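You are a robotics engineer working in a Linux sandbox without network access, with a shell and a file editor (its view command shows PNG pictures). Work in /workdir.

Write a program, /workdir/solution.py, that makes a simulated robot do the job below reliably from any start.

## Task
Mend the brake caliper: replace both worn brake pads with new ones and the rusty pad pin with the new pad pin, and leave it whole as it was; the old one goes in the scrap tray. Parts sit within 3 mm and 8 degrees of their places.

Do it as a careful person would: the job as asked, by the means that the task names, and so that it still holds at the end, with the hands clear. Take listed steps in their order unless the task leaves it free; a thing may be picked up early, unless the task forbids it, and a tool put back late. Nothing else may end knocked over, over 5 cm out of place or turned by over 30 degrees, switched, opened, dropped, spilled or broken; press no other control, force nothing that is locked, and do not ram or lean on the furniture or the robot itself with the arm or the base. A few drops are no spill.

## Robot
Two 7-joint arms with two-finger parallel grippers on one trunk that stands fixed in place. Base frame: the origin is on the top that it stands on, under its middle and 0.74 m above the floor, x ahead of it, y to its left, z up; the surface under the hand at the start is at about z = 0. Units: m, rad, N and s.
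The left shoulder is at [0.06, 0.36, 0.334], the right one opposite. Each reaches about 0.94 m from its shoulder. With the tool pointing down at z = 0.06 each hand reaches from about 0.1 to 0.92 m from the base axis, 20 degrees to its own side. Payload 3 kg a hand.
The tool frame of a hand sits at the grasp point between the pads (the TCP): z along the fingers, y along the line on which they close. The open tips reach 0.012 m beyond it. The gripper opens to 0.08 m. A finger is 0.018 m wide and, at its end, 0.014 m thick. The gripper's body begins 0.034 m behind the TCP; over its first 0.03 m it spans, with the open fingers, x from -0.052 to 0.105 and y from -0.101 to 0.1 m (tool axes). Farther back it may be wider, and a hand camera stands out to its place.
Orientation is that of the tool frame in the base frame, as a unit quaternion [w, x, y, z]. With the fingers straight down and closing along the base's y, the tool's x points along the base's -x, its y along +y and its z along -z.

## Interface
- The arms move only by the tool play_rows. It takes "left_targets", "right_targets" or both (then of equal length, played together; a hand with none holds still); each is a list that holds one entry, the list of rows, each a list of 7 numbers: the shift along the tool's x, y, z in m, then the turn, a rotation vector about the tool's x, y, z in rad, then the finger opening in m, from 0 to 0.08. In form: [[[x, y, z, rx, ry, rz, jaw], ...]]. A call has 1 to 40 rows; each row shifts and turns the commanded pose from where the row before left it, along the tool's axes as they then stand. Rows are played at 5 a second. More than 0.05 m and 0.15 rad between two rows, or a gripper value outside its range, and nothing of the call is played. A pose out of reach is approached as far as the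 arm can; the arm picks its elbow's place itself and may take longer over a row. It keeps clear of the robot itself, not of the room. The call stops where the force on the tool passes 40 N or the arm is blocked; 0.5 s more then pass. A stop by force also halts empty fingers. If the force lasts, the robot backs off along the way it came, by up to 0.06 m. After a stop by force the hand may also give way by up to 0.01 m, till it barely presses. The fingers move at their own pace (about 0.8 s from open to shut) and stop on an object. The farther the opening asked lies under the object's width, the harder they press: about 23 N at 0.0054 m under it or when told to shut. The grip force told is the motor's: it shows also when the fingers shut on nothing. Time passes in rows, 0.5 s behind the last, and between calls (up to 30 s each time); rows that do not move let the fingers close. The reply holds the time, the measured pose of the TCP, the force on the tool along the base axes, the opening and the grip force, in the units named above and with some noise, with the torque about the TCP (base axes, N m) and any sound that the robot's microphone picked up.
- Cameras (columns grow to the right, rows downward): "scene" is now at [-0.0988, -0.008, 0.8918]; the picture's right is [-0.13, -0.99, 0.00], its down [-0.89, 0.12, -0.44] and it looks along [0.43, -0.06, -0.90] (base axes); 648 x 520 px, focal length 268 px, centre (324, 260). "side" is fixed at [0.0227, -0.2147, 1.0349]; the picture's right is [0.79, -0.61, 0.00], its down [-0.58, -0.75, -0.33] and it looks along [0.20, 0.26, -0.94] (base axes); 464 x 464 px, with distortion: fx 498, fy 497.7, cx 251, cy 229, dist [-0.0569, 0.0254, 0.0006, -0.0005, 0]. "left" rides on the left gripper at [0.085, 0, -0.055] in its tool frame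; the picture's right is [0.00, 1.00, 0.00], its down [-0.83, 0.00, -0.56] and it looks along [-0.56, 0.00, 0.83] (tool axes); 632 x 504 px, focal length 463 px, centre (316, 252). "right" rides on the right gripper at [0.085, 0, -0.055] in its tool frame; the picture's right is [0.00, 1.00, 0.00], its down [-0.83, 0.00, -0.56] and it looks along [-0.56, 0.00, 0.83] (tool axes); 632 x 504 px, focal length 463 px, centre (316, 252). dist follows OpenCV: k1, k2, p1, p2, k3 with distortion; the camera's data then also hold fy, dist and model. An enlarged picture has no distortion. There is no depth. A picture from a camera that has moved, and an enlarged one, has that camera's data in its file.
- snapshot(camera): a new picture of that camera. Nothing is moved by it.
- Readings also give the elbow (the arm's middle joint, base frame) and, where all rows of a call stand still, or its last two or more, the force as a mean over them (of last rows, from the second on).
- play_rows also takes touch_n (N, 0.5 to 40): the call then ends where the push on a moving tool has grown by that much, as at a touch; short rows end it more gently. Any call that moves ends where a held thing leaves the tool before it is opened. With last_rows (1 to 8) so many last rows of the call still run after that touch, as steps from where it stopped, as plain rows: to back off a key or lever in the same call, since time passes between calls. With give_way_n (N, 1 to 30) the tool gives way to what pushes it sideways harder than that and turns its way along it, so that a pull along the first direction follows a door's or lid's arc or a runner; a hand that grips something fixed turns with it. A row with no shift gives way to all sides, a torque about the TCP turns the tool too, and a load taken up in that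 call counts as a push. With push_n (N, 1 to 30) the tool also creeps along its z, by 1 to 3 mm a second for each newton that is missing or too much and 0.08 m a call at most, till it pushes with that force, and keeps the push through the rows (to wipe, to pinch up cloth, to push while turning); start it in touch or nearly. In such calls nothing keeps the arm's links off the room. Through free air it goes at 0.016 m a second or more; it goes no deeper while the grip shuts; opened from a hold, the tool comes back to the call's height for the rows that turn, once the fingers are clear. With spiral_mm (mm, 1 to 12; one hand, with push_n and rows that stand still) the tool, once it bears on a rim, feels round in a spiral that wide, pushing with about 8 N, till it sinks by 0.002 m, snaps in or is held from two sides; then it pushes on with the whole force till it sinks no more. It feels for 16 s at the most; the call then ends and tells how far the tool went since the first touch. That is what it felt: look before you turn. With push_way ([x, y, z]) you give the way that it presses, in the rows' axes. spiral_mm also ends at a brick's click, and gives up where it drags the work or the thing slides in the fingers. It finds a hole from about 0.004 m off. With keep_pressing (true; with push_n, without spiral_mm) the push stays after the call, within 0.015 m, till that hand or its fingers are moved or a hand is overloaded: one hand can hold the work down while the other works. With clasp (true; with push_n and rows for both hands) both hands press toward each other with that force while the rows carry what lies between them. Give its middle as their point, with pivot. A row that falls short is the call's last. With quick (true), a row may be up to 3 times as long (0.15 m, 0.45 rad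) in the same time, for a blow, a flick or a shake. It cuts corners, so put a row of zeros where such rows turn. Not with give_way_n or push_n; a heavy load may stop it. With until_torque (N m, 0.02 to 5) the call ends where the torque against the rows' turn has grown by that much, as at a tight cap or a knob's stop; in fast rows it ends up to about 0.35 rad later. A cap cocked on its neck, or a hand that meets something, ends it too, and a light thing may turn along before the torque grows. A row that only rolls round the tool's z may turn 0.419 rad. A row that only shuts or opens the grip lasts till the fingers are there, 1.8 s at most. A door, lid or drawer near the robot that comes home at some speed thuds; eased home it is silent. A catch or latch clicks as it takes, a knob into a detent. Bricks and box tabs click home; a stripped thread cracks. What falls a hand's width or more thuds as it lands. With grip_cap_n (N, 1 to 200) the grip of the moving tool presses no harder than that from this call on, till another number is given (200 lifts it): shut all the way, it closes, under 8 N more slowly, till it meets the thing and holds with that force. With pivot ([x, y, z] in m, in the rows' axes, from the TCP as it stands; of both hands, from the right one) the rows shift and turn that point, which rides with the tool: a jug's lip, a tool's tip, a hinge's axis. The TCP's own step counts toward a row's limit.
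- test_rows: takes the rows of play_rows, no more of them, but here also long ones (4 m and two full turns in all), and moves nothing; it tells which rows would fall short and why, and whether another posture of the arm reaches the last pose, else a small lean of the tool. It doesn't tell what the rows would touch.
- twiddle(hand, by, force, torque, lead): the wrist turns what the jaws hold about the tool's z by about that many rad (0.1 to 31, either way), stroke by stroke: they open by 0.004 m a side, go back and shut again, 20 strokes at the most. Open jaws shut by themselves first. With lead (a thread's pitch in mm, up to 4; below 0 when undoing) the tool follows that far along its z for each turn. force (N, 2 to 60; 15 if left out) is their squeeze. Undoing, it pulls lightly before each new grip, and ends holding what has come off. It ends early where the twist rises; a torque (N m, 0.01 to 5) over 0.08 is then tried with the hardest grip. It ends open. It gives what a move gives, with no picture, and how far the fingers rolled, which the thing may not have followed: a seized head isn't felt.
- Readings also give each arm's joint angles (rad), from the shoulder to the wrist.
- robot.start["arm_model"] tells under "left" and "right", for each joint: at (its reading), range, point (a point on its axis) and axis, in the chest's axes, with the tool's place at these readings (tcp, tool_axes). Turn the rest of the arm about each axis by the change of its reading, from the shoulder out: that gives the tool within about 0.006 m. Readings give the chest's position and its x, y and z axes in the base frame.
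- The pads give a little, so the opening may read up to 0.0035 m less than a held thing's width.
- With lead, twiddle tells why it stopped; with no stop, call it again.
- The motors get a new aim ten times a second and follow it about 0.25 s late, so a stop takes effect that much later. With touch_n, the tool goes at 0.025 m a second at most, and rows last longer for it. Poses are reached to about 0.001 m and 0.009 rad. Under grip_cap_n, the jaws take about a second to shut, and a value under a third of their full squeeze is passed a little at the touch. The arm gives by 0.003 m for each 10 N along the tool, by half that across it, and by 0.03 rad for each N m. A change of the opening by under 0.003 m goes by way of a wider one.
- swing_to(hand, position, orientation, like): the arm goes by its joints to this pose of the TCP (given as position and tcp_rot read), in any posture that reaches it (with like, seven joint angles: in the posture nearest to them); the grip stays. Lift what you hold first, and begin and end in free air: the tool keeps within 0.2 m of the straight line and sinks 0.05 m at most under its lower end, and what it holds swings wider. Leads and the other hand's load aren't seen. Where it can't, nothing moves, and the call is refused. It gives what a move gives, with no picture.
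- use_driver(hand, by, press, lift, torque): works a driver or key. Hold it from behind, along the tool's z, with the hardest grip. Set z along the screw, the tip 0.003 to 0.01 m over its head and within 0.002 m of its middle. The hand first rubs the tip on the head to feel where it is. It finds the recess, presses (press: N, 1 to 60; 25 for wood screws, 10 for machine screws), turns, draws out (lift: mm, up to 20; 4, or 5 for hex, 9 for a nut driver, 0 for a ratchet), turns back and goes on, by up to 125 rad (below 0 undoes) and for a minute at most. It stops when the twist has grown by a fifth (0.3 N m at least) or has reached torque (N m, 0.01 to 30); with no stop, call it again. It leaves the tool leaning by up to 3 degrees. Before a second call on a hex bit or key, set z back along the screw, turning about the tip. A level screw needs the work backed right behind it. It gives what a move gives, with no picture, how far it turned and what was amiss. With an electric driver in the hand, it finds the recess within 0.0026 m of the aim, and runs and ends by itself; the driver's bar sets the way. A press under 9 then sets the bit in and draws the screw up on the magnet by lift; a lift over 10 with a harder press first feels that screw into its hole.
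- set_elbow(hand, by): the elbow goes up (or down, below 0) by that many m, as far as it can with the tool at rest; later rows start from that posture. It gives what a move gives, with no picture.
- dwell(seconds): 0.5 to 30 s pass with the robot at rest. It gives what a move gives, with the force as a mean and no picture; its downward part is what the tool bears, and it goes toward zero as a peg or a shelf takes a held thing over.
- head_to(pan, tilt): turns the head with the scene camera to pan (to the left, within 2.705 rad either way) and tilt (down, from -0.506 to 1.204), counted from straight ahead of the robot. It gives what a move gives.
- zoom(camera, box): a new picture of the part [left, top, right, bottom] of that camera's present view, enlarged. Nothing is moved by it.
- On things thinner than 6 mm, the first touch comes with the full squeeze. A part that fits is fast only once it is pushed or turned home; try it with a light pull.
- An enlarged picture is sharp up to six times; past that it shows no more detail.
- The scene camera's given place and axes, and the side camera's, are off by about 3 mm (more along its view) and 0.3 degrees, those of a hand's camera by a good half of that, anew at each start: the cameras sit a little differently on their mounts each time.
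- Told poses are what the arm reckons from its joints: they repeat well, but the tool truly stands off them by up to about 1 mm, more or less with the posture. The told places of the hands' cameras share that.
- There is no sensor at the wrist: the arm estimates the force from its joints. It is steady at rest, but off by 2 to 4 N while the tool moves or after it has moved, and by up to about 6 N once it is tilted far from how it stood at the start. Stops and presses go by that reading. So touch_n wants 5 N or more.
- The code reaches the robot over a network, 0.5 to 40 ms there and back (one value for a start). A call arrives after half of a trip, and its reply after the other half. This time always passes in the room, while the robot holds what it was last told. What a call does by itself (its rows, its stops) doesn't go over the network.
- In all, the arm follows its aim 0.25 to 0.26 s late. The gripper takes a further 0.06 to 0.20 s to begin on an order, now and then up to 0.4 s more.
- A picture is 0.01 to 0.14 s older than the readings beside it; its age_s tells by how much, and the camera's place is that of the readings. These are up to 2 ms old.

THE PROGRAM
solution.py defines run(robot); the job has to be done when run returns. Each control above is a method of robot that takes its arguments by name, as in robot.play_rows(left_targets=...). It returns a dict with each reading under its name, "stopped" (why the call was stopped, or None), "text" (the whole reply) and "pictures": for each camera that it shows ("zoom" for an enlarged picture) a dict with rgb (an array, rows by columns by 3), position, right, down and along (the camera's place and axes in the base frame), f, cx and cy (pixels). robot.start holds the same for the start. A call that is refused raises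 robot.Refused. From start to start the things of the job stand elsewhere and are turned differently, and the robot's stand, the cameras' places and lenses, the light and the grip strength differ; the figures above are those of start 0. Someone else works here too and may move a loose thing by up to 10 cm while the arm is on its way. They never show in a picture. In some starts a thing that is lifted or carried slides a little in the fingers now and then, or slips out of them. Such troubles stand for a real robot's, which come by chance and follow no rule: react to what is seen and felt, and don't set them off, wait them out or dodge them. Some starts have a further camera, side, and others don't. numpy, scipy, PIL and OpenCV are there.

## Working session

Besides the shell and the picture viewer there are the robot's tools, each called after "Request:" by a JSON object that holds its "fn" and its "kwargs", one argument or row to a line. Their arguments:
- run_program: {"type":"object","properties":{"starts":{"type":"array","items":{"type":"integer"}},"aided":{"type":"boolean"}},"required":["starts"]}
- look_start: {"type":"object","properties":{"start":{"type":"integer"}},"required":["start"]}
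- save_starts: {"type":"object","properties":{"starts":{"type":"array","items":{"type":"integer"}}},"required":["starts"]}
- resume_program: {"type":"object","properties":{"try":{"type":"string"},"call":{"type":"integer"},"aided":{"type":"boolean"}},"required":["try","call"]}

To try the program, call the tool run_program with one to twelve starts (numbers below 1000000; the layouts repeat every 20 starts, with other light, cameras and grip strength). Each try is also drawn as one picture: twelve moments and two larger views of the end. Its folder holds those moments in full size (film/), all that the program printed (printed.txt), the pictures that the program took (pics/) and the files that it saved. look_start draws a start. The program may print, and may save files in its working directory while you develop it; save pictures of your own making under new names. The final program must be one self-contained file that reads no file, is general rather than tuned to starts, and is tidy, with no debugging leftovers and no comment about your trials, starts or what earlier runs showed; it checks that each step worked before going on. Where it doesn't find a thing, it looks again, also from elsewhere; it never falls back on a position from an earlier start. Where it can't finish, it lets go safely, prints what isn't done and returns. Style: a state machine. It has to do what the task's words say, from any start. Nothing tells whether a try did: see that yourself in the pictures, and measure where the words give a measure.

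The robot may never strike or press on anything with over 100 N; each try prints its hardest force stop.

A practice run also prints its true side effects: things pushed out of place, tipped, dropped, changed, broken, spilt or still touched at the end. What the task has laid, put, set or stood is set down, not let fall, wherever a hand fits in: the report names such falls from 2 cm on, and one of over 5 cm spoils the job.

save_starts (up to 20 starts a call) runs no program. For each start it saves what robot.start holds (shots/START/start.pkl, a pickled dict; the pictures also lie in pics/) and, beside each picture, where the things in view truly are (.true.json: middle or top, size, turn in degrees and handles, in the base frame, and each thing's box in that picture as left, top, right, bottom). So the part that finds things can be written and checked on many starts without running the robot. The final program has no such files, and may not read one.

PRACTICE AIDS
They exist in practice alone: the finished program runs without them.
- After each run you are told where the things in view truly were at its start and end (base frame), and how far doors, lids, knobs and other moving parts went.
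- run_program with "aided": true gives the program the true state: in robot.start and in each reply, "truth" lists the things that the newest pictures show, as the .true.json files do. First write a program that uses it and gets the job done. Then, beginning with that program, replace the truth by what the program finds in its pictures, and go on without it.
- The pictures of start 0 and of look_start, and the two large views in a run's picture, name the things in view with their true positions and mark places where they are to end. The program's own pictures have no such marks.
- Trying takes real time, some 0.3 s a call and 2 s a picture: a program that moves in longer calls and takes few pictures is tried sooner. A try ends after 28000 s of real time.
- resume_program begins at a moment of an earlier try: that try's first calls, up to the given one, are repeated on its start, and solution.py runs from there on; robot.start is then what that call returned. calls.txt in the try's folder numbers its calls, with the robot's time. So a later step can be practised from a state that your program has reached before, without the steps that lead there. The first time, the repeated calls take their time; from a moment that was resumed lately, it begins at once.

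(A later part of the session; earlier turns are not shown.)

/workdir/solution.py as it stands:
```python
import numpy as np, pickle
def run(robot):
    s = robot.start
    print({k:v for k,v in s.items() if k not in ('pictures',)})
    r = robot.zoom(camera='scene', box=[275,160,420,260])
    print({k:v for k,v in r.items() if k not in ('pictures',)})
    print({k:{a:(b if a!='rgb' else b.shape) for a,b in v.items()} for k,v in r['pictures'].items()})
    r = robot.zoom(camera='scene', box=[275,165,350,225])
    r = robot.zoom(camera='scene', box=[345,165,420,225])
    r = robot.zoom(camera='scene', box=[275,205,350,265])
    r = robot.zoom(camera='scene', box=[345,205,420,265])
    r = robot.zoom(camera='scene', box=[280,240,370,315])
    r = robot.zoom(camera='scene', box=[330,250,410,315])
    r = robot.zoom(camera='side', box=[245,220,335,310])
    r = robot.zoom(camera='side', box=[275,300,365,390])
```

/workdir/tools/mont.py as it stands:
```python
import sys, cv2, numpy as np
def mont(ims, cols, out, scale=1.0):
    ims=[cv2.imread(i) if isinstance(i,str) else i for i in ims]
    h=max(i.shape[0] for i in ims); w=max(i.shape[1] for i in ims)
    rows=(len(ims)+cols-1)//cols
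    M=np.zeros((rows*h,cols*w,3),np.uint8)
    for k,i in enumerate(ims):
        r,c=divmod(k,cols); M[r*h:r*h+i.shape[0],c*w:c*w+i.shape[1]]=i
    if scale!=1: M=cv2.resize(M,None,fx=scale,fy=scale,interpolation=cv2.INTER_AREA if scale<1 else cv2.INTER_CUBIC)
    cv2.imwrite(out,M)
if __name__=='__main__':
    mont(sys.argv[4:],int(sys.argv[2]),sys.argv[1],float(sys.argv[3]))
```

View /workdir/tmp/m.png

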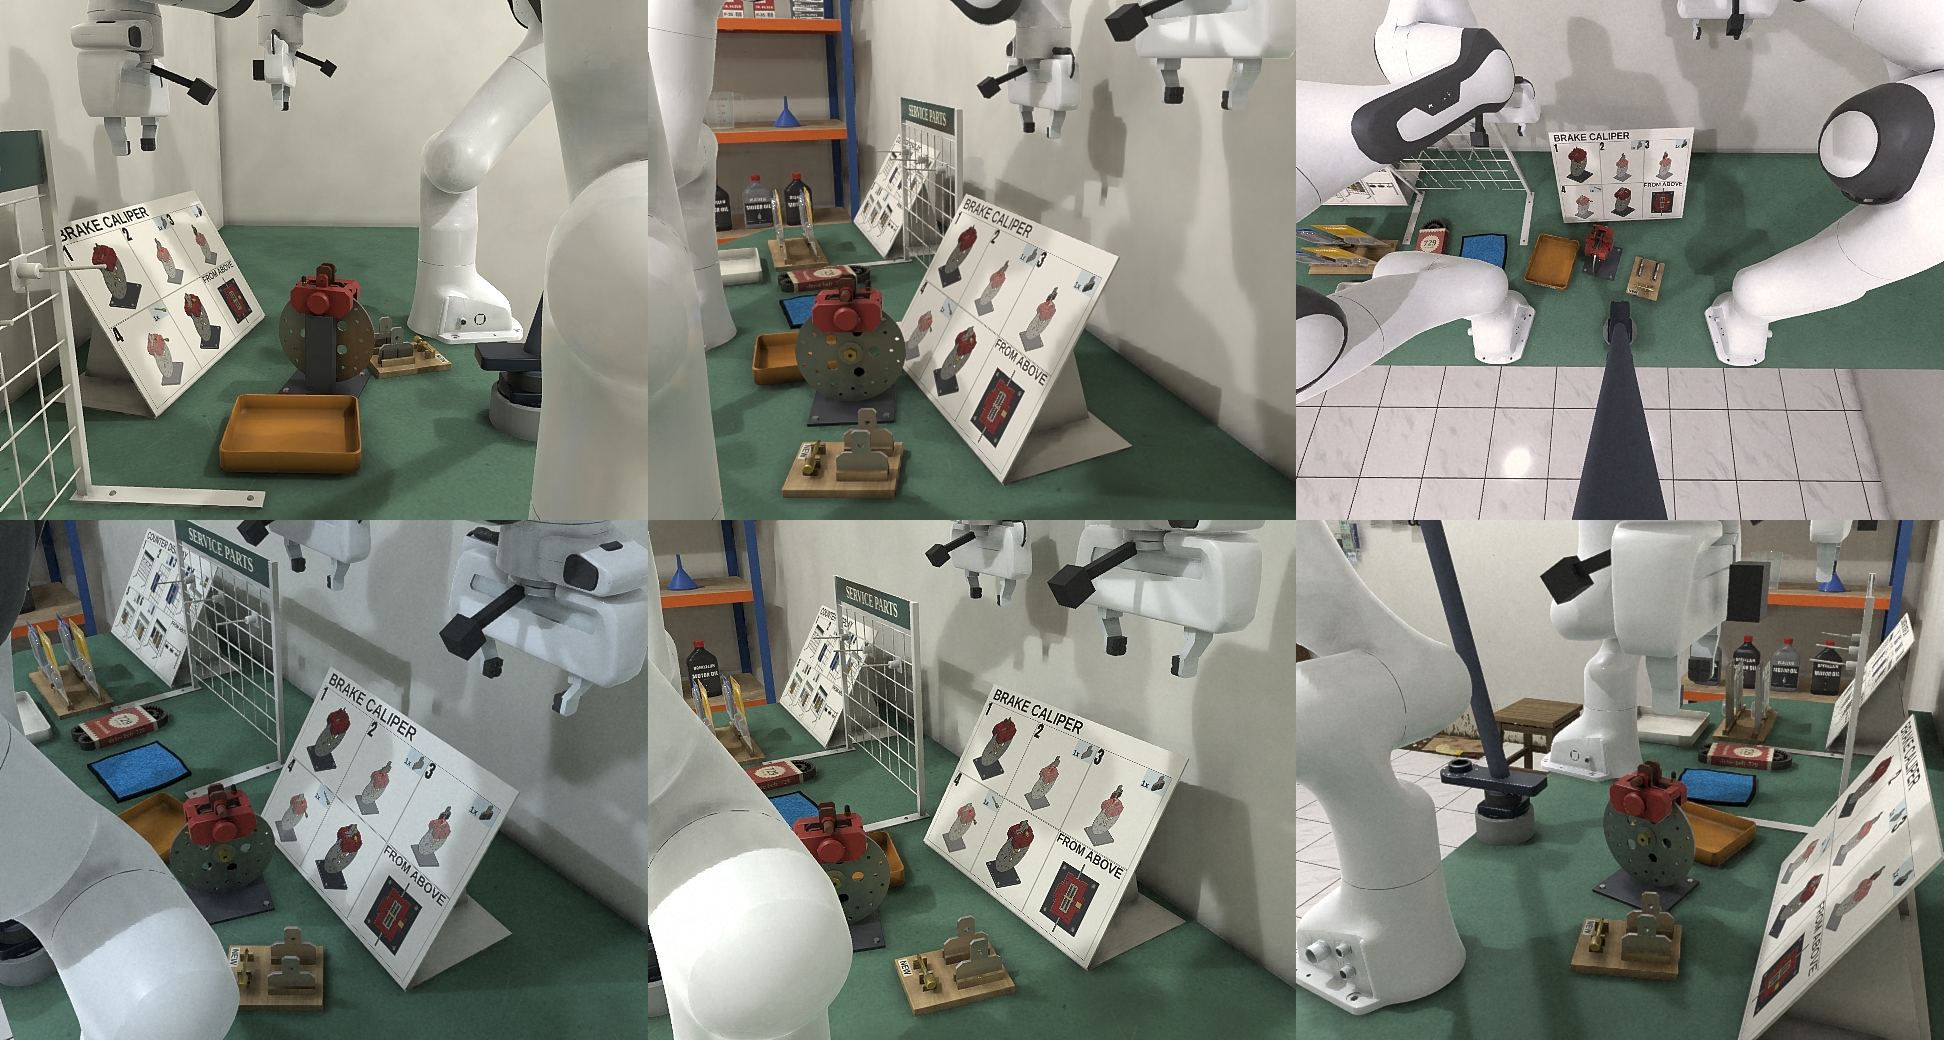

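View /workdir/tmp/m2.png

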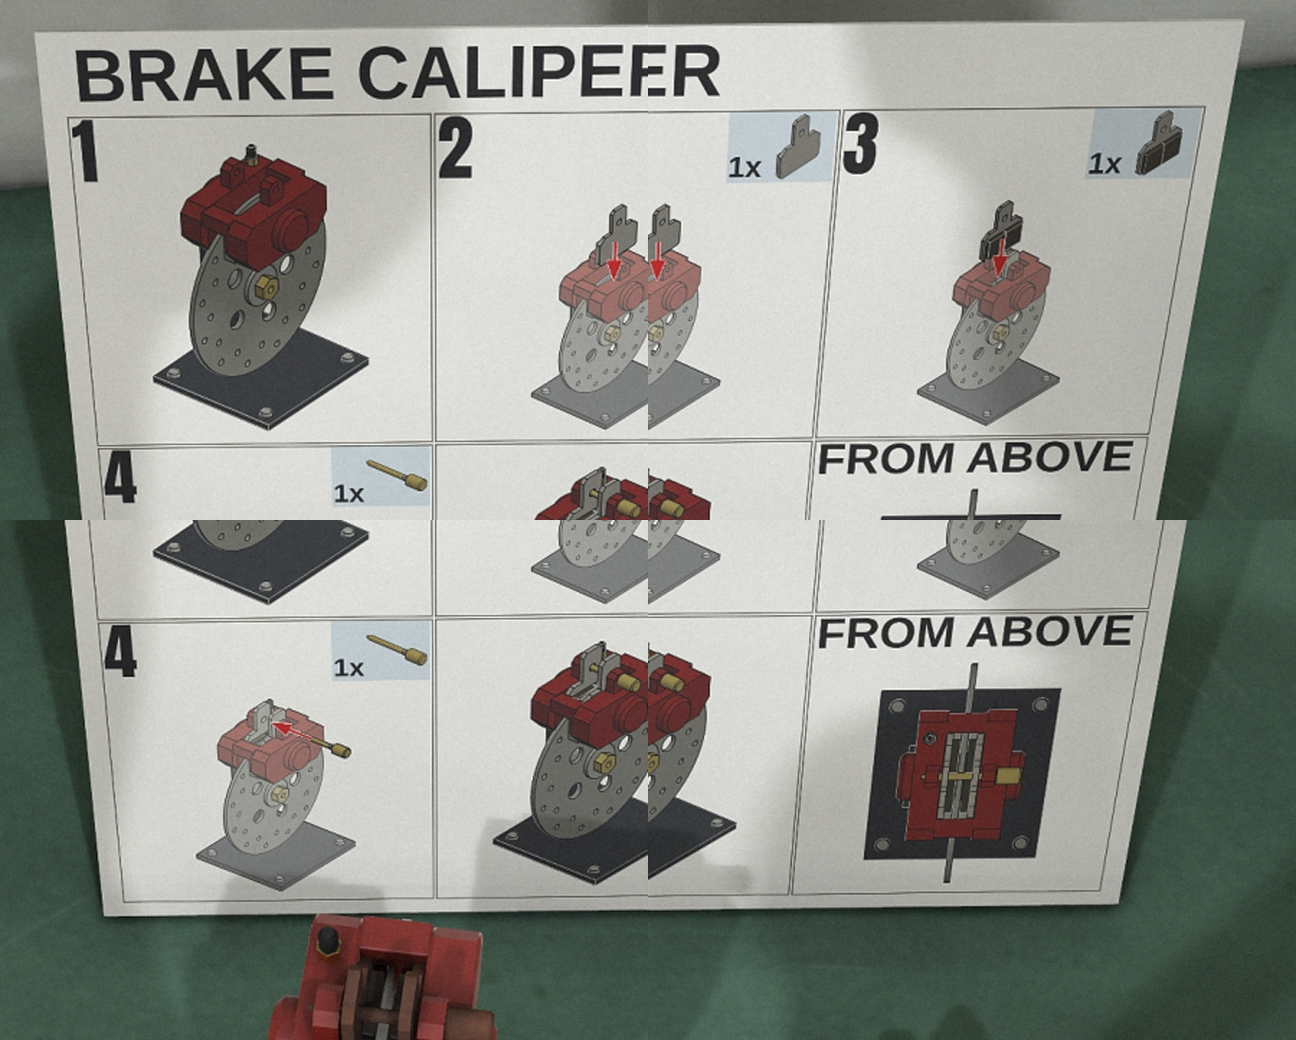

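```bash
cd /workdir && python3 tools/mont.py tmp/m.png 3 0.9 shots/{11,14,18}/pics/000_scene.png shots/{11,14,9}/pics/000_side.png
```

```text
(no output)
```

View /workdir/tmp/m.png

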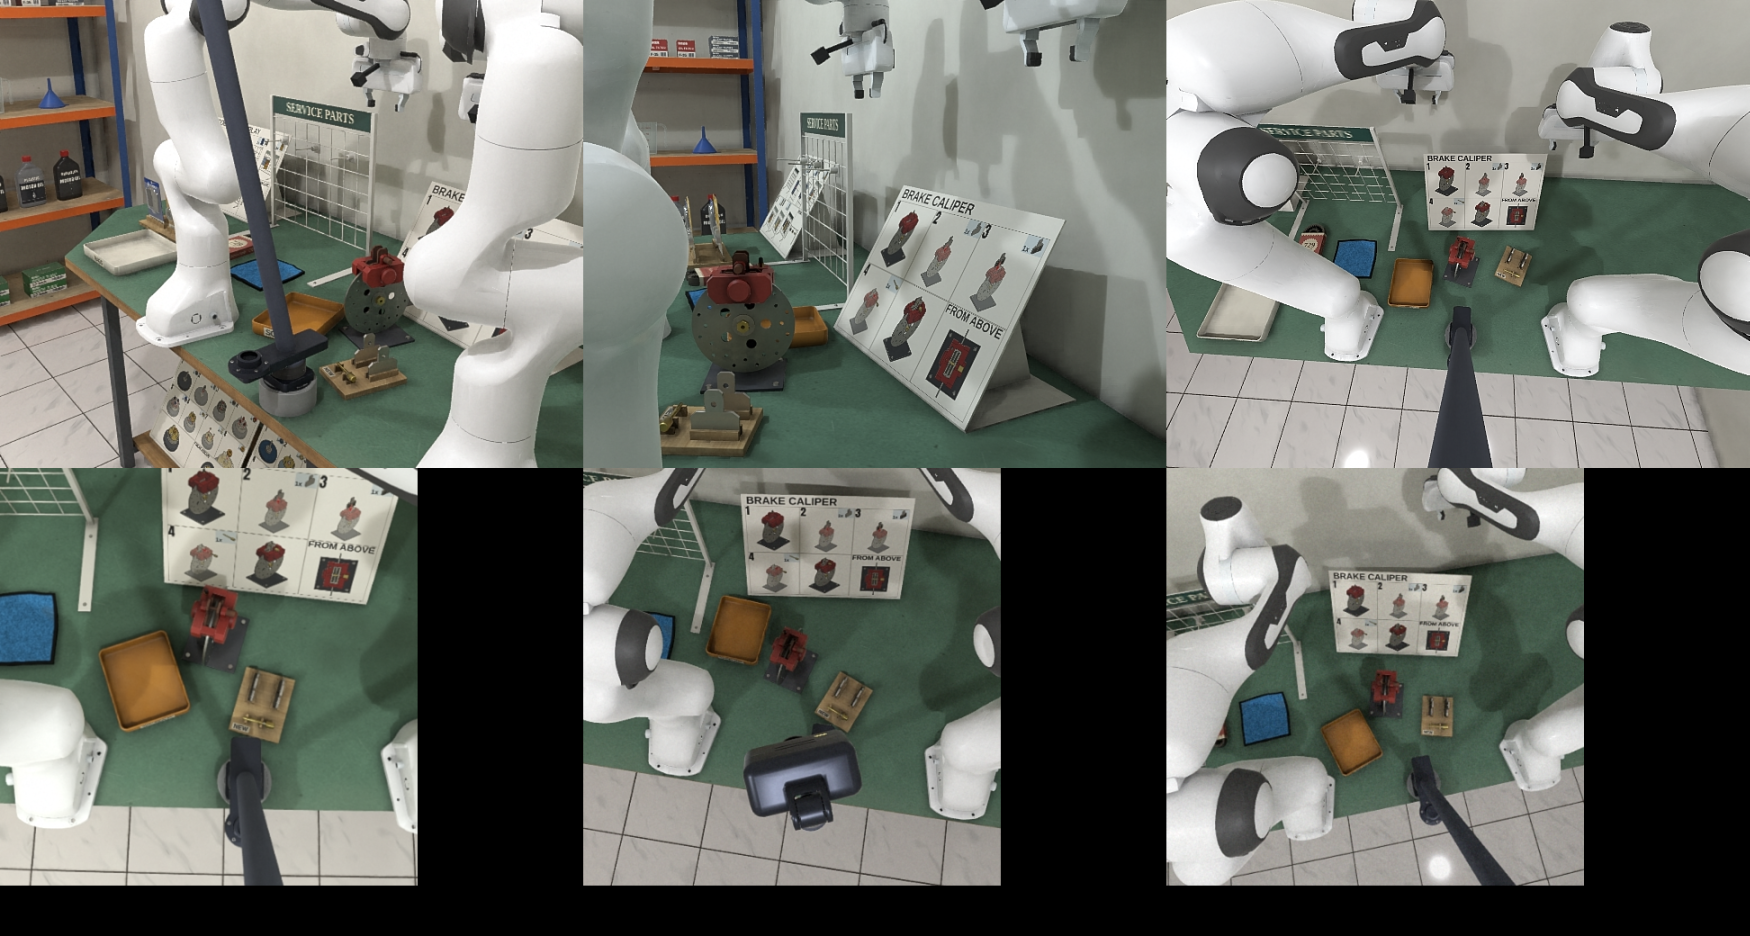

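```bash
cd /workdir && mkdir -p exp && cat > exp/lib.py <<'EOF'
import numpy as np, cv2, pickle, time
from scipy.spatial.transform import Rotation as Rot
np.set_printoptions(precision=4, suppress=True, linewidth=200)
def T_of(R, p):
    T=np.eye(4); T[:3,:3]=R; T[:3,3]=p; return T
def Rz(a): return Rot.from_euler('z',a,degrees=True).as_matrix()
def Ry(a): return Rot.from_euler('y',a,degrees=True).as_matrix()
def Rx(a): return Rot.from_euler('x',a,degrees=True).as_matrix()
def down(yaw): return Rz(yaw)@np.diag([1.,-1,-1])
CAM=T_of(np.array([[0,1,0],[-0.8262,0,-0.5634],[-0.5634,0,0.8262]]).T,[0.085,0,-0.055])
def view(target,yaw,elev,dist):
    # camera stands toward yaw from the target, elev deg above the horizon
    R=down(yaw)@Ry(elev-55.71)
    along=R@CAM[:3,2]
    c=np.array(target)-dist*along
    return T_of(R,c-R@CAM[:3,3])
class Bot:
    def __init__(s,robot):
        s.r=robot; s.last=dict(robot.start); s.jaw={h:0.08 if s.last[h+'_grasp_force']<2 else 0.0 for h in('left','right')}
        s.log=[]
    def pose(s,h):
        q=s.last[h+'_tcp_rot']; return T_of(Rot.from_quat([*q[1:],q[0]]).as_matrix(),s.last[h+'_position'])
    def take(s,r):
        s.last.update(r); return r
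    def rows(s,A,B,jaw,step=0.04,turn=0.14):
        d=B[:3,3]-A[:3,3]; w=Rot.from_matrix(A[:3,:3].T@B[:3,:3]).as_rotvec()
        n=max(1,int(np.ceil(max(np.linalg.norm(d)/step,np.linalg.norm(w)/turn))))
        return [[*((A[:3,:3]@Rot.from_rotvec(w*i/n).as_matrix()).T@d/n),*(w/n),jaw] for i in range(n)]
    def play(s,h,rows,**kw):
        for i in range(0,len(rows),40):
            r=s.take(s.r.play_rows(**{h+'_targets':[[list(map(float,x)) for x in rows[i:i+40]]]},**kw))
            if r['stopped']: print('STOP',r['stopped']); break
        return r
    def go(s,h,*Ts,jaw=None,step=0.04,turn=0.14,quiet=False,**kw):
        if jaw is not None: s.jaw[h]=jaw
        A=s.pose(h); rows=[]
        for B in Ts: rows+=s.rows(A,B,s.jaw[h],step,turn); A=B
        r=s.play(h,rows,**kw)
        if not quiet: s.show(h,B)
        return r
    def show(s,h,B=None):
        P=s.pose(h); B=P if B is None else B
        print(h,'t',s.last['t'],'p',P[:3,3],'err mm',((P[:3,3]-B[:3,3])*1e3).round(1),'deg',np.degrees(Rot.from_matrix(B[:3,:3].T@P[:3,:3]).as_rotvec()).round(2),'F',s.last[h+'_contact_force'],'gap',s.last[h+'_finger_gap'],s.last[h+'_grasp_force'],'q',s.last[h+'_joint angles'])
    def grip(s,h,jaw,n=1,**kw):
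        s.jaw[h]=jaw; r=s.play(h,[[0,0,0,0,0,0,jaw]]*n,**kw); s.show(h); return r
    def snap(s,cam,tag='',box=None):
        r=s.r.snapshot(camera=cam) if box is None else s.r.zoom(camera=cam,box=[float(b) for b in box])
        p=dict(r['pictures'][cam if box is None else 'zoom']); p.update(tag=tag,cam=cam,left=s.pose('left'),right_pose=s.pose('right'),truth=r.get('truth'),gaps=(s.last['left_finger_gap'],s.last['right_finger_gap']))
        s.log.append(p); return p
    def save(s):
        pickle.dump(s.log,open('log.pkl','wb'))
def things(r,name): return [t for t in r['truth'] if t['name']==name]
EOF
cat > exp/e1.py <<'EOF'
def run(robot):
    b=Bot(robot); s=robot.start
    wp=things(s,'worn brake pad'); C=np.mean([t['centre'] for t in wp],0); C[2]=0.175
    np_=things(s,'new brake pad'); H=np.mean([t['centre'] for t in np_],0); pin=np.array(things(s,'new pad pin')[0]['centre']); hy=np_[0]['yaw']
    r=b.go('left',T_of(down(180),[0.42,0.36,0.5]))
    print(r['text']); print(list(r['pictures']))
    for yaw,el in[(165,85),(165,55),(210,50),(255,35),(255,60),(255,88),(300,50),(345,60),(390,55),(430,50)]:
        b.go('right',view(C,yaw,el,0.2 if el>40 else 0.24)); b.snap('right',f'cal {yaw} {el}',[316-158,252-126,316+158,252+126])
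    b.go('right',view(C,300,60,0.25))
    for yaw,el in[(360+hy,85),(360+hy,50),(315+hy,55),(270+hy,65),(405+hy,60)]:
        b.go('right',view((H+H+pin)/3,yaw,el,0.32)); b.snap('right',f'hold {yaw} {el}',[316-126,252-100,316+126,252+100])
    b.go('right',view(C,300,60,0.25))
    P=np.array([0.35,-0.06,0.40])
    b.go('right',T_of(down(270),P))
    b.grip('right',0.02)
    b.snap('right','own fingers')
    b.go('left',view(P+[0,0,0.1],90,30,0.35))
    b.go('left',view(P,90,0,0.3))
    for yaw in(270,225,180):
        b.go('right',T_of(down(yaw),P))
        b.snap('left',f'hand {yaw}'); b.snap('left',f'finger {yaw}',[316-63,252-65,316+63,252+35])
    b.save()
EOF
cat exp/lib.py exp/e1.py > solution.py
```

```text
(no output)
```

Request:
{"fn": "run_program", "kwargs": {
  "starts": [18],
  "aided": true
}}

```text
start 18: the program ran to its end; ended at 46 s after 47 calls; force stops 0; side effects: none; picture: runs/003_start18/film.png
truly, at the start (base frame, m): new brake pad middle [0.269, -0.214, 0.044], turned -112.0 degrees; new brake pad middle [0.288, -0.168, 0.044], turned -112.0 degrees; new pad pin middle [0.219, -0.169, 0.027], turned 13.0 degrees; worn brake pad middle [0.233, 0.003, 0.168], turned -105.0 degrees; worn brake pad middle [0.237, 0.017, 0.168], turned 75.0 degrees; rusty pad pin middle [0.233, 0.004, 0.181], turned -105.0 degrees; scrap tray top [0.166, 0.183, 0.004], turned -90.0 degrees; brake leaflet middle [0.497, -0.055, 0.133], turned -87.0 degrees; pad holder middle [0.255, -0.182, 0.014], turned -112.0 degrees
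truly, at the end (base frame, m): new brake pad middle [0.269, -0.214, 0.044], turned -112.0 degrees; new brake pad middle [0.288, -0.168, 0.044], turned -112.0 degrees; new pad pin middle [0.219, -0.169, 0.027], turned 13.0 degrees; worn brake pad middle [0.233, 0.003, 0.168], turned -105.0 degrees; worn brake pad middle [0.237, 0.017, 0.168], turned 75.0 degrees; rusty pad pin middle [0.233, 0.004, 0.181], turned -105.0 degrees; scrap tray top [0.166, 0.183, 0.004], turned -90.0 degrees; brake leaflet middle [0.497, -0.055, 0.133], turned -87.0 degrees; pad holder middle [0.255, -0.182, 0.014], turned -112.0 degrees
0.394, 2.391, 0.08, 1.037, -3.288]
right t 23.8 p [ 0.2576 -0.029   0.3298] err mm [ 0.4 -0.6 -0.5] deg [-0.12 -0.13  0.15] F [0.4, 0.3, 0.2] gap 0.0799 0.1 q [0.382, -0.586, 0.62, 2.539, 0.288, 1.143, -1.306]
right t 25.9 p [ 0.2658 -0.1655  0.2683] err mm [-0.1  0.2  0.7] deg [-0.08  0.03  0.07] F [0.2, 0.8, 0.5] gap 0.0799 0.1 q [0.066, -0.593, 0.773, 2.644, 0.152, 1.415, -0.593]
right t 27.9 p [ 0.2328 -0.252   0.2479] err mm [17.5 38.9 10.7] deg [-0.03 11.08 -0.05] F [0.9, 1.1, 1.1] gap 0.0799 0.1 q [-0.342, -1.716, 0.988, 3.032, 0.909, 1.787, -1.457]
right t 28.7 p [ 0.2288 -0.2479  0.2487] err mm [ 60.2 -26.    2.2] deg [  1.41   5.44 -41.31] F [0.7, 0.1, 0.1] gap 0.0799 0.1 q [-0.328, -1.723, 0.979, 3.032, 0.911, 1.803, -1.375]
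right t 30.0 p [ 0.2212 -0.2237  0.2521] err mm [ 18.4 -62.6  -8.3] deg [  7.71  -2.75 -61.78] F [0.9, -0.3, 0.2] gap 0.0799 0.1 q [-0.267, -1.609, 0.951, 2.99, 0.89, 1.773, -0.857]
right t 32.6 p [ 0.2897 -0.2575  0.2537] err mm [ 0.  -0.8 -0.6] deg [-0.19 -0.03 -0.36] F [-1.1, 1.3, 0.2] gap 0.0799 0.2 q [-0.248, -1.216, 0.808, 3.0, 0.709, 1.281, -2.103]
right t 34.5 p [ 0.2583 -0.0276  0.3301] err mm [ 1.1  0.8 -0.2] deg [-0.09  0.39  0.31] F [0.7, -0.3, 0.4] gap 0.0799 0.1 q [-0.232, -1.087, 1.047, 2.473, 0.796, 1.466, -1.744]
right t 35.8 p [ 0.3508 -0.0601  0.3999] err mm [ 0.8 -0.1 -0.1] deg [-0.24 -0.08 -0.16] F [0.5, 0.3, 0.6] gap 0.0799 0.0 q [-0.541, -0.986, 0.967, 2.281, 0.759, 1.573, -1.44]
right t 37.2 p [ 0.3506 -0.0601  0.3992] err mm [0. 0. 0.] deg [0. 0. 0.] F [-0.2, 0.9, -0.6] gap 0.0204 0.0 q [-0.539, -0.986, 0.967, 2.283, 0.759, 1.573, -1.438]
left t 40.1 p [0.3496 0.1427 0.6629] err mm [-0.4  0.   0.6] deg [ 0.04  0.15 -0.18] F [0.6, -0.1, -0.4] gap 0.0799 0.0 q [0.763, -0.63, -0.197, 1.894, 0.253, 1.613, -0.937]
left t 42.0 p [0.3505 0.1457 0.4384] err mm [ 0.5 -1.  -0.8] deg [ 0.   -0.03  0.18] F [0.6, -0.7, 0.6] gap 0.0799 0.1 q [0.831, -0.963, -0.443, 2.784, 0.641, 0.864, -1.426]
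right t 42.7 p [ 0.3505 -0.0602  0.4001] err mm [ 0.5 -0.2  0.1] deg [-0.24 -0.08 -0.16] F [0.1, 0.8, 0.7] gap 0.0204 0.0 q [-0.539, -0.984, 0.965, 2.281, 0.757, 1.573, -1.436]
right t 44.5 p [ 0.3497 -0.0602  0.4002] err mm [-0.3 -0.2  0.2] deg [ 0.18 -0.42  0.33] F [-0.2, 0.0, 1.1] gap 0.0204 0.0 q [-0.66, -1.152, 0.979, 2.271, 0.874, 1.691, -0.744]
right t 46.3 p [ 0.3497 -0.0591  0.3998] err mm [-0.3  0.9 -0.2] deg [ 0.11  0.11 -0.  ] F [-0.1, 0.2, 0.5] gap 0.0204 0.0 q [-0.688, -1.176, 0.984, 2.258, 0.89, 1.724, 0.021]
```

```bash
cd /workdir; head -c 4200 runs/003_start18/printed.txt; ls runs/003_start18 runs/003_start18/pics | head -30; cat > tools/ml.py <<'EOF'
import sys,pickle,cv2,numpy as np
sys.path.insert(0,'/workdir/tools')
from mont import mont
L=pickle.load(open(sys.argv[1],'rb'))
idx=[int(i) for i in sys.argv[5].split(',')] if len(sys.argv)>5 else range(len(L))
ims=[]
for i in idx:
    im=cv2.cvtColor(L[i]['rgb'],cv2.COLOR_RGB2BGR); cv2.putText(im,f"{i} {L[i]['tag']}",(5,18),0,0.55,(0,255,255),1); ims.append(im)
mont(ims,int(sys.argv[3]),sys.argv[2],float(sys.argv[4]))
EOF
python3 tools/ml.py runs/003_start18/log.pkl tmp/m.png 3 1 0,1,2,3,5,9;  python3 tools/ml.py runs/003_start18/log.pkl tmp/m2.png 3 1 15,16,17,10,20,21
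```

```text
left t 2.0 p [0.4193 0.3605 0.5   ] err mm [-0.7  0.5  0. ] deg [ 0.23 -0.11 -0.  ] F [0.9, -1.7, 0.3] gap 0.0799 0.0 q [0.159, -0.623, -0.115, 2.227, -0.065, 1.532, 0.068]
t: 2.0
left_position: [0.4193, 0.3605, 0.5]
left_tcp_rot: [0.001, 0.0, 1.0, -0.002]
left_contact_force: [0.9, -1.7, 0.3]
left_torque: [0.29, -0.2, 0.11]
left_finger_gap: 0.0799
left_grasp_force: 0.0
left_joint angles: [0.159, -0.623, -0.115, 2.227, -0.065, 1.532, 0.068]
left_elbow: [-0.0551, 0.3882, 0.6379]
right_position: [0.476, -0.279, 0.3791]
right_tcp_rot: [0.0, 0.0, 1.0, 0.0]
right_contact_force: [0.6, -0.4, 0.1]
right_torque: [0.0, 0.04, 0.0]
right_finger_gap: 0.0799
right_grasp_force: 0.2
right_joint angles: [0.093, -0.412, 0.089, 2.374, 0.038, 1.18, 0.159]
right_elbow: [0.008, -0.3569, 0.6561]
left joints allow a turn about the tool's z of: [4.887, -3.316]
chest position: [-0.0002, 0.0001, 0.3341]
chest axes: [[1.0, 0.0001, 0.0], [-0.0001, 1.0, 0.0], [0.0, 0.0, 1.0]]
head pan, tilt: [0.058, 1.075]
[]
right t 4.6 p [0.2634 0.0029 0.2846] err mm [-0.4  0.6 -0.1] deg [ 0.13 -0.21 -0.13] F [0.2, 0.4, -0.4] gap 0.0799 0.0 q [0.394, -0.236, 0.464, 2.426, 0.585, 1.246, 0.81]
right t 6.0 p [0.2078 0.017  0.285 ] err mm [ 0.9 -0.5  0.1] deg [-0.06  0.26  0.29] F [1.2, 1.4, 0.4] gap 0.0799 0.0 q [0.45, -0.499, 0.731, 2.581, 0.386, 0.981, 1.162]
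right t 7.9 p [ 0.2016 -0.0089  0.2819] err mm [-0.   0.4 -0. ] deg [ 0.14 -0.18 -0.31] F [0.2, 0.7, -0.5] gap 0.0799 0.2 q [0.66, -0.585, 0.564, 2.721, 0.311, 0.869, 0.433]
right t 9.7 p [ 0.21   -0.0848  0.2909] err mm [ 0.3 -0.5 -0.4] deg [-0.12  0.02 -0.12] F [0.2, 0.6, 0.1] gap 0.0799 0.0 q [0.653, -1.025, 0.473, 3.032, 0.719, 0.84, -0.756]
right t 11.0 p [ 0.2304 -0.0084  0.2873] err mm [0.4 0.3 0.3] deg [0.01 0.21 0.3 ] F [0.6, 0.6, 0.7] gap 0.0799 0.1 q [0.36, -0.511, 0.737, 2.562, 0.356, 1.08, -0.475]
right t 12.4 p [0.2438 0.0443 0.2837] err mm [-0.4  0.   0.7] deg [-0.04 -0.41  0.03] F [0.4, 0.7, -0.8] gap 0.0799 0.1 q [0.223, 0.15, 0.986, 2.049, -0.161, 1.571, -0.023]
right t 14.5 p [ 0.2538 -0.0233  0.2809] err mm [-0.5  0.1 -1. ] deg [-0.24  0.02 -0.03] F [0.0, 0.4, 0.2] gap 0.0799 0.0 q [0.436, -0.524, 0.576, 2.66, 0.459, 0.946, -1.415]
right t 16.3 p [0.2541 0.005  0.2876] err mm [0.4 0.  0.6] deg [-0.11  0.12 -0.06] F [0.8, 0.1, -0.2] gap 0.0799 0.0 q [0.529, -0.424, 0.569, 2.574, 0.187, 0.922, -1.937]
right t 18.0 p [0.2599 0.0241 0.2845] err mm [-0.3 -0.4 -0.4] deg [ 0.12  0.27 -0.02] F [-0.1, -0.4, -0.5] gap 0.0799 0.1 q [0.646, -0.311, 0.435, 2.505, 0.168, 0.932, -2.704]
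right t 19.8 p [0.2479 0.0466 0.2823] err mm [-0.3  0.4  0.4] deg [ 0.13 -0.08 -0.03] F [1.0, 0.4, 1.4] gap 0.0799 0.0 q [0.735, -0.197, 0.394, 2.391, 0.08, 1.037, -3.288]
right t 23.8 p [ 0.2576 -0.029   0.3298] err mm [ 0.4 -0.6 -0.5] deg [-0.12 -0.13  0.15] F [0.4, 0.3, 0.2] gap 0.0799 0.1 q [0.382, -0.586, 0.62, 2.539, 0.288, 1.143, -1.306]
right t 25.9 p [ 0.2658 -0.1655  0.2683] err mm [-0.1  0.2  0.7] deg [-0.08  0.03  0.07] F [0.2, 0.8, 0.5] gap 0.0799 0.1 q [0.066, -0.593, 0.773, 2.644, 0.152, 1.415, -0.593]
right t 27.9 p [ 0.2328 -0.252   0.2479] err mm [17.5 38.9 10.7] deg [-0.03 11.08 -0.05] F [0.9, 1.1, 1.1] gap 0.0799 0.1 q [-0.342, -1.716, 0.988, 3.032, 0.909, 1.787, -1.457]
right t 28.7 p [ 0.2288 -0.2479  0.2487] err mm [ 60.2 -26.    2.2] deg [  1.41   5.44 -41.31] F [0.7, 0.1, 0.1] gap 0.0799 0.1 q [-0.328, -1.723, 0.979, 3.032, 0.911, 1.803, -1.375]
right t 30.0 p [ 0.2212 -0.2237  0.2521] err mm [ 18.4 -62.6  -8.3] deg [  7.71  -2.75 -61.78] F [0.9, -0.3, 0.2] gap 0.0799 0.1 q [-0.267, -1.609, 0.951, 2.99, 0.89, 1.773, -0.857]
right t 32.6 p [ 0.2897 -0.2575  0.2537] err mm [ 0.  -0.8 -0.6] deg [-0.19 -0.03 -0.36] F [-1.1, 1.3, 0.2] gap 0.0799 0.2 q [-0.248, -1.216, 0.808, 3.0, 0.709, 1.281, -2.103]
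right t 34.5 p [ 0.2583 -0.0276  0.3301] err mm [ 1.1  0.8 -0.2] deg [-0.09  0.39  0.31] F [0.7, -0.3, 0.4] gap 0.0799 0.1 q [-0.232, -1.087, 1.047, 2.473, 0.796, 1.466, -1.744]
right t 35.8 p [ 0.3508 -0.0601  0.3999] err mm [ 0.8 -0.1 -0.1] deg [-0.24 -0.08 -0.16] F [0.5, 0.3, 0.6] gap 0.0799 0.0 q [-0.541, -0.986, 0.967, 2.281, 0.759, 1.573, -1.44]
right t 37.2 p [ 0.3506 -0.0601  0.3992] err mm [0. 0. 0.] runs/003_start18:
calls.txt
film
film.png
log.pkl
pics
printed.txt
solution.py

runs/003_start18/pics:
000_left.json
000_left.png
000_right.json
000_right.png
000_scene.json
000_scene.png
000_side.json
000_side.png
003_zoom.json
003_zoom.png
006_zoom.json
006_zoom.png
008_zoom.json
008_zoom.png
010_zoom.json
010_zoom.png
013_zoom.json
013_zoom.png
015_zoom.json
015_zoom.png
```

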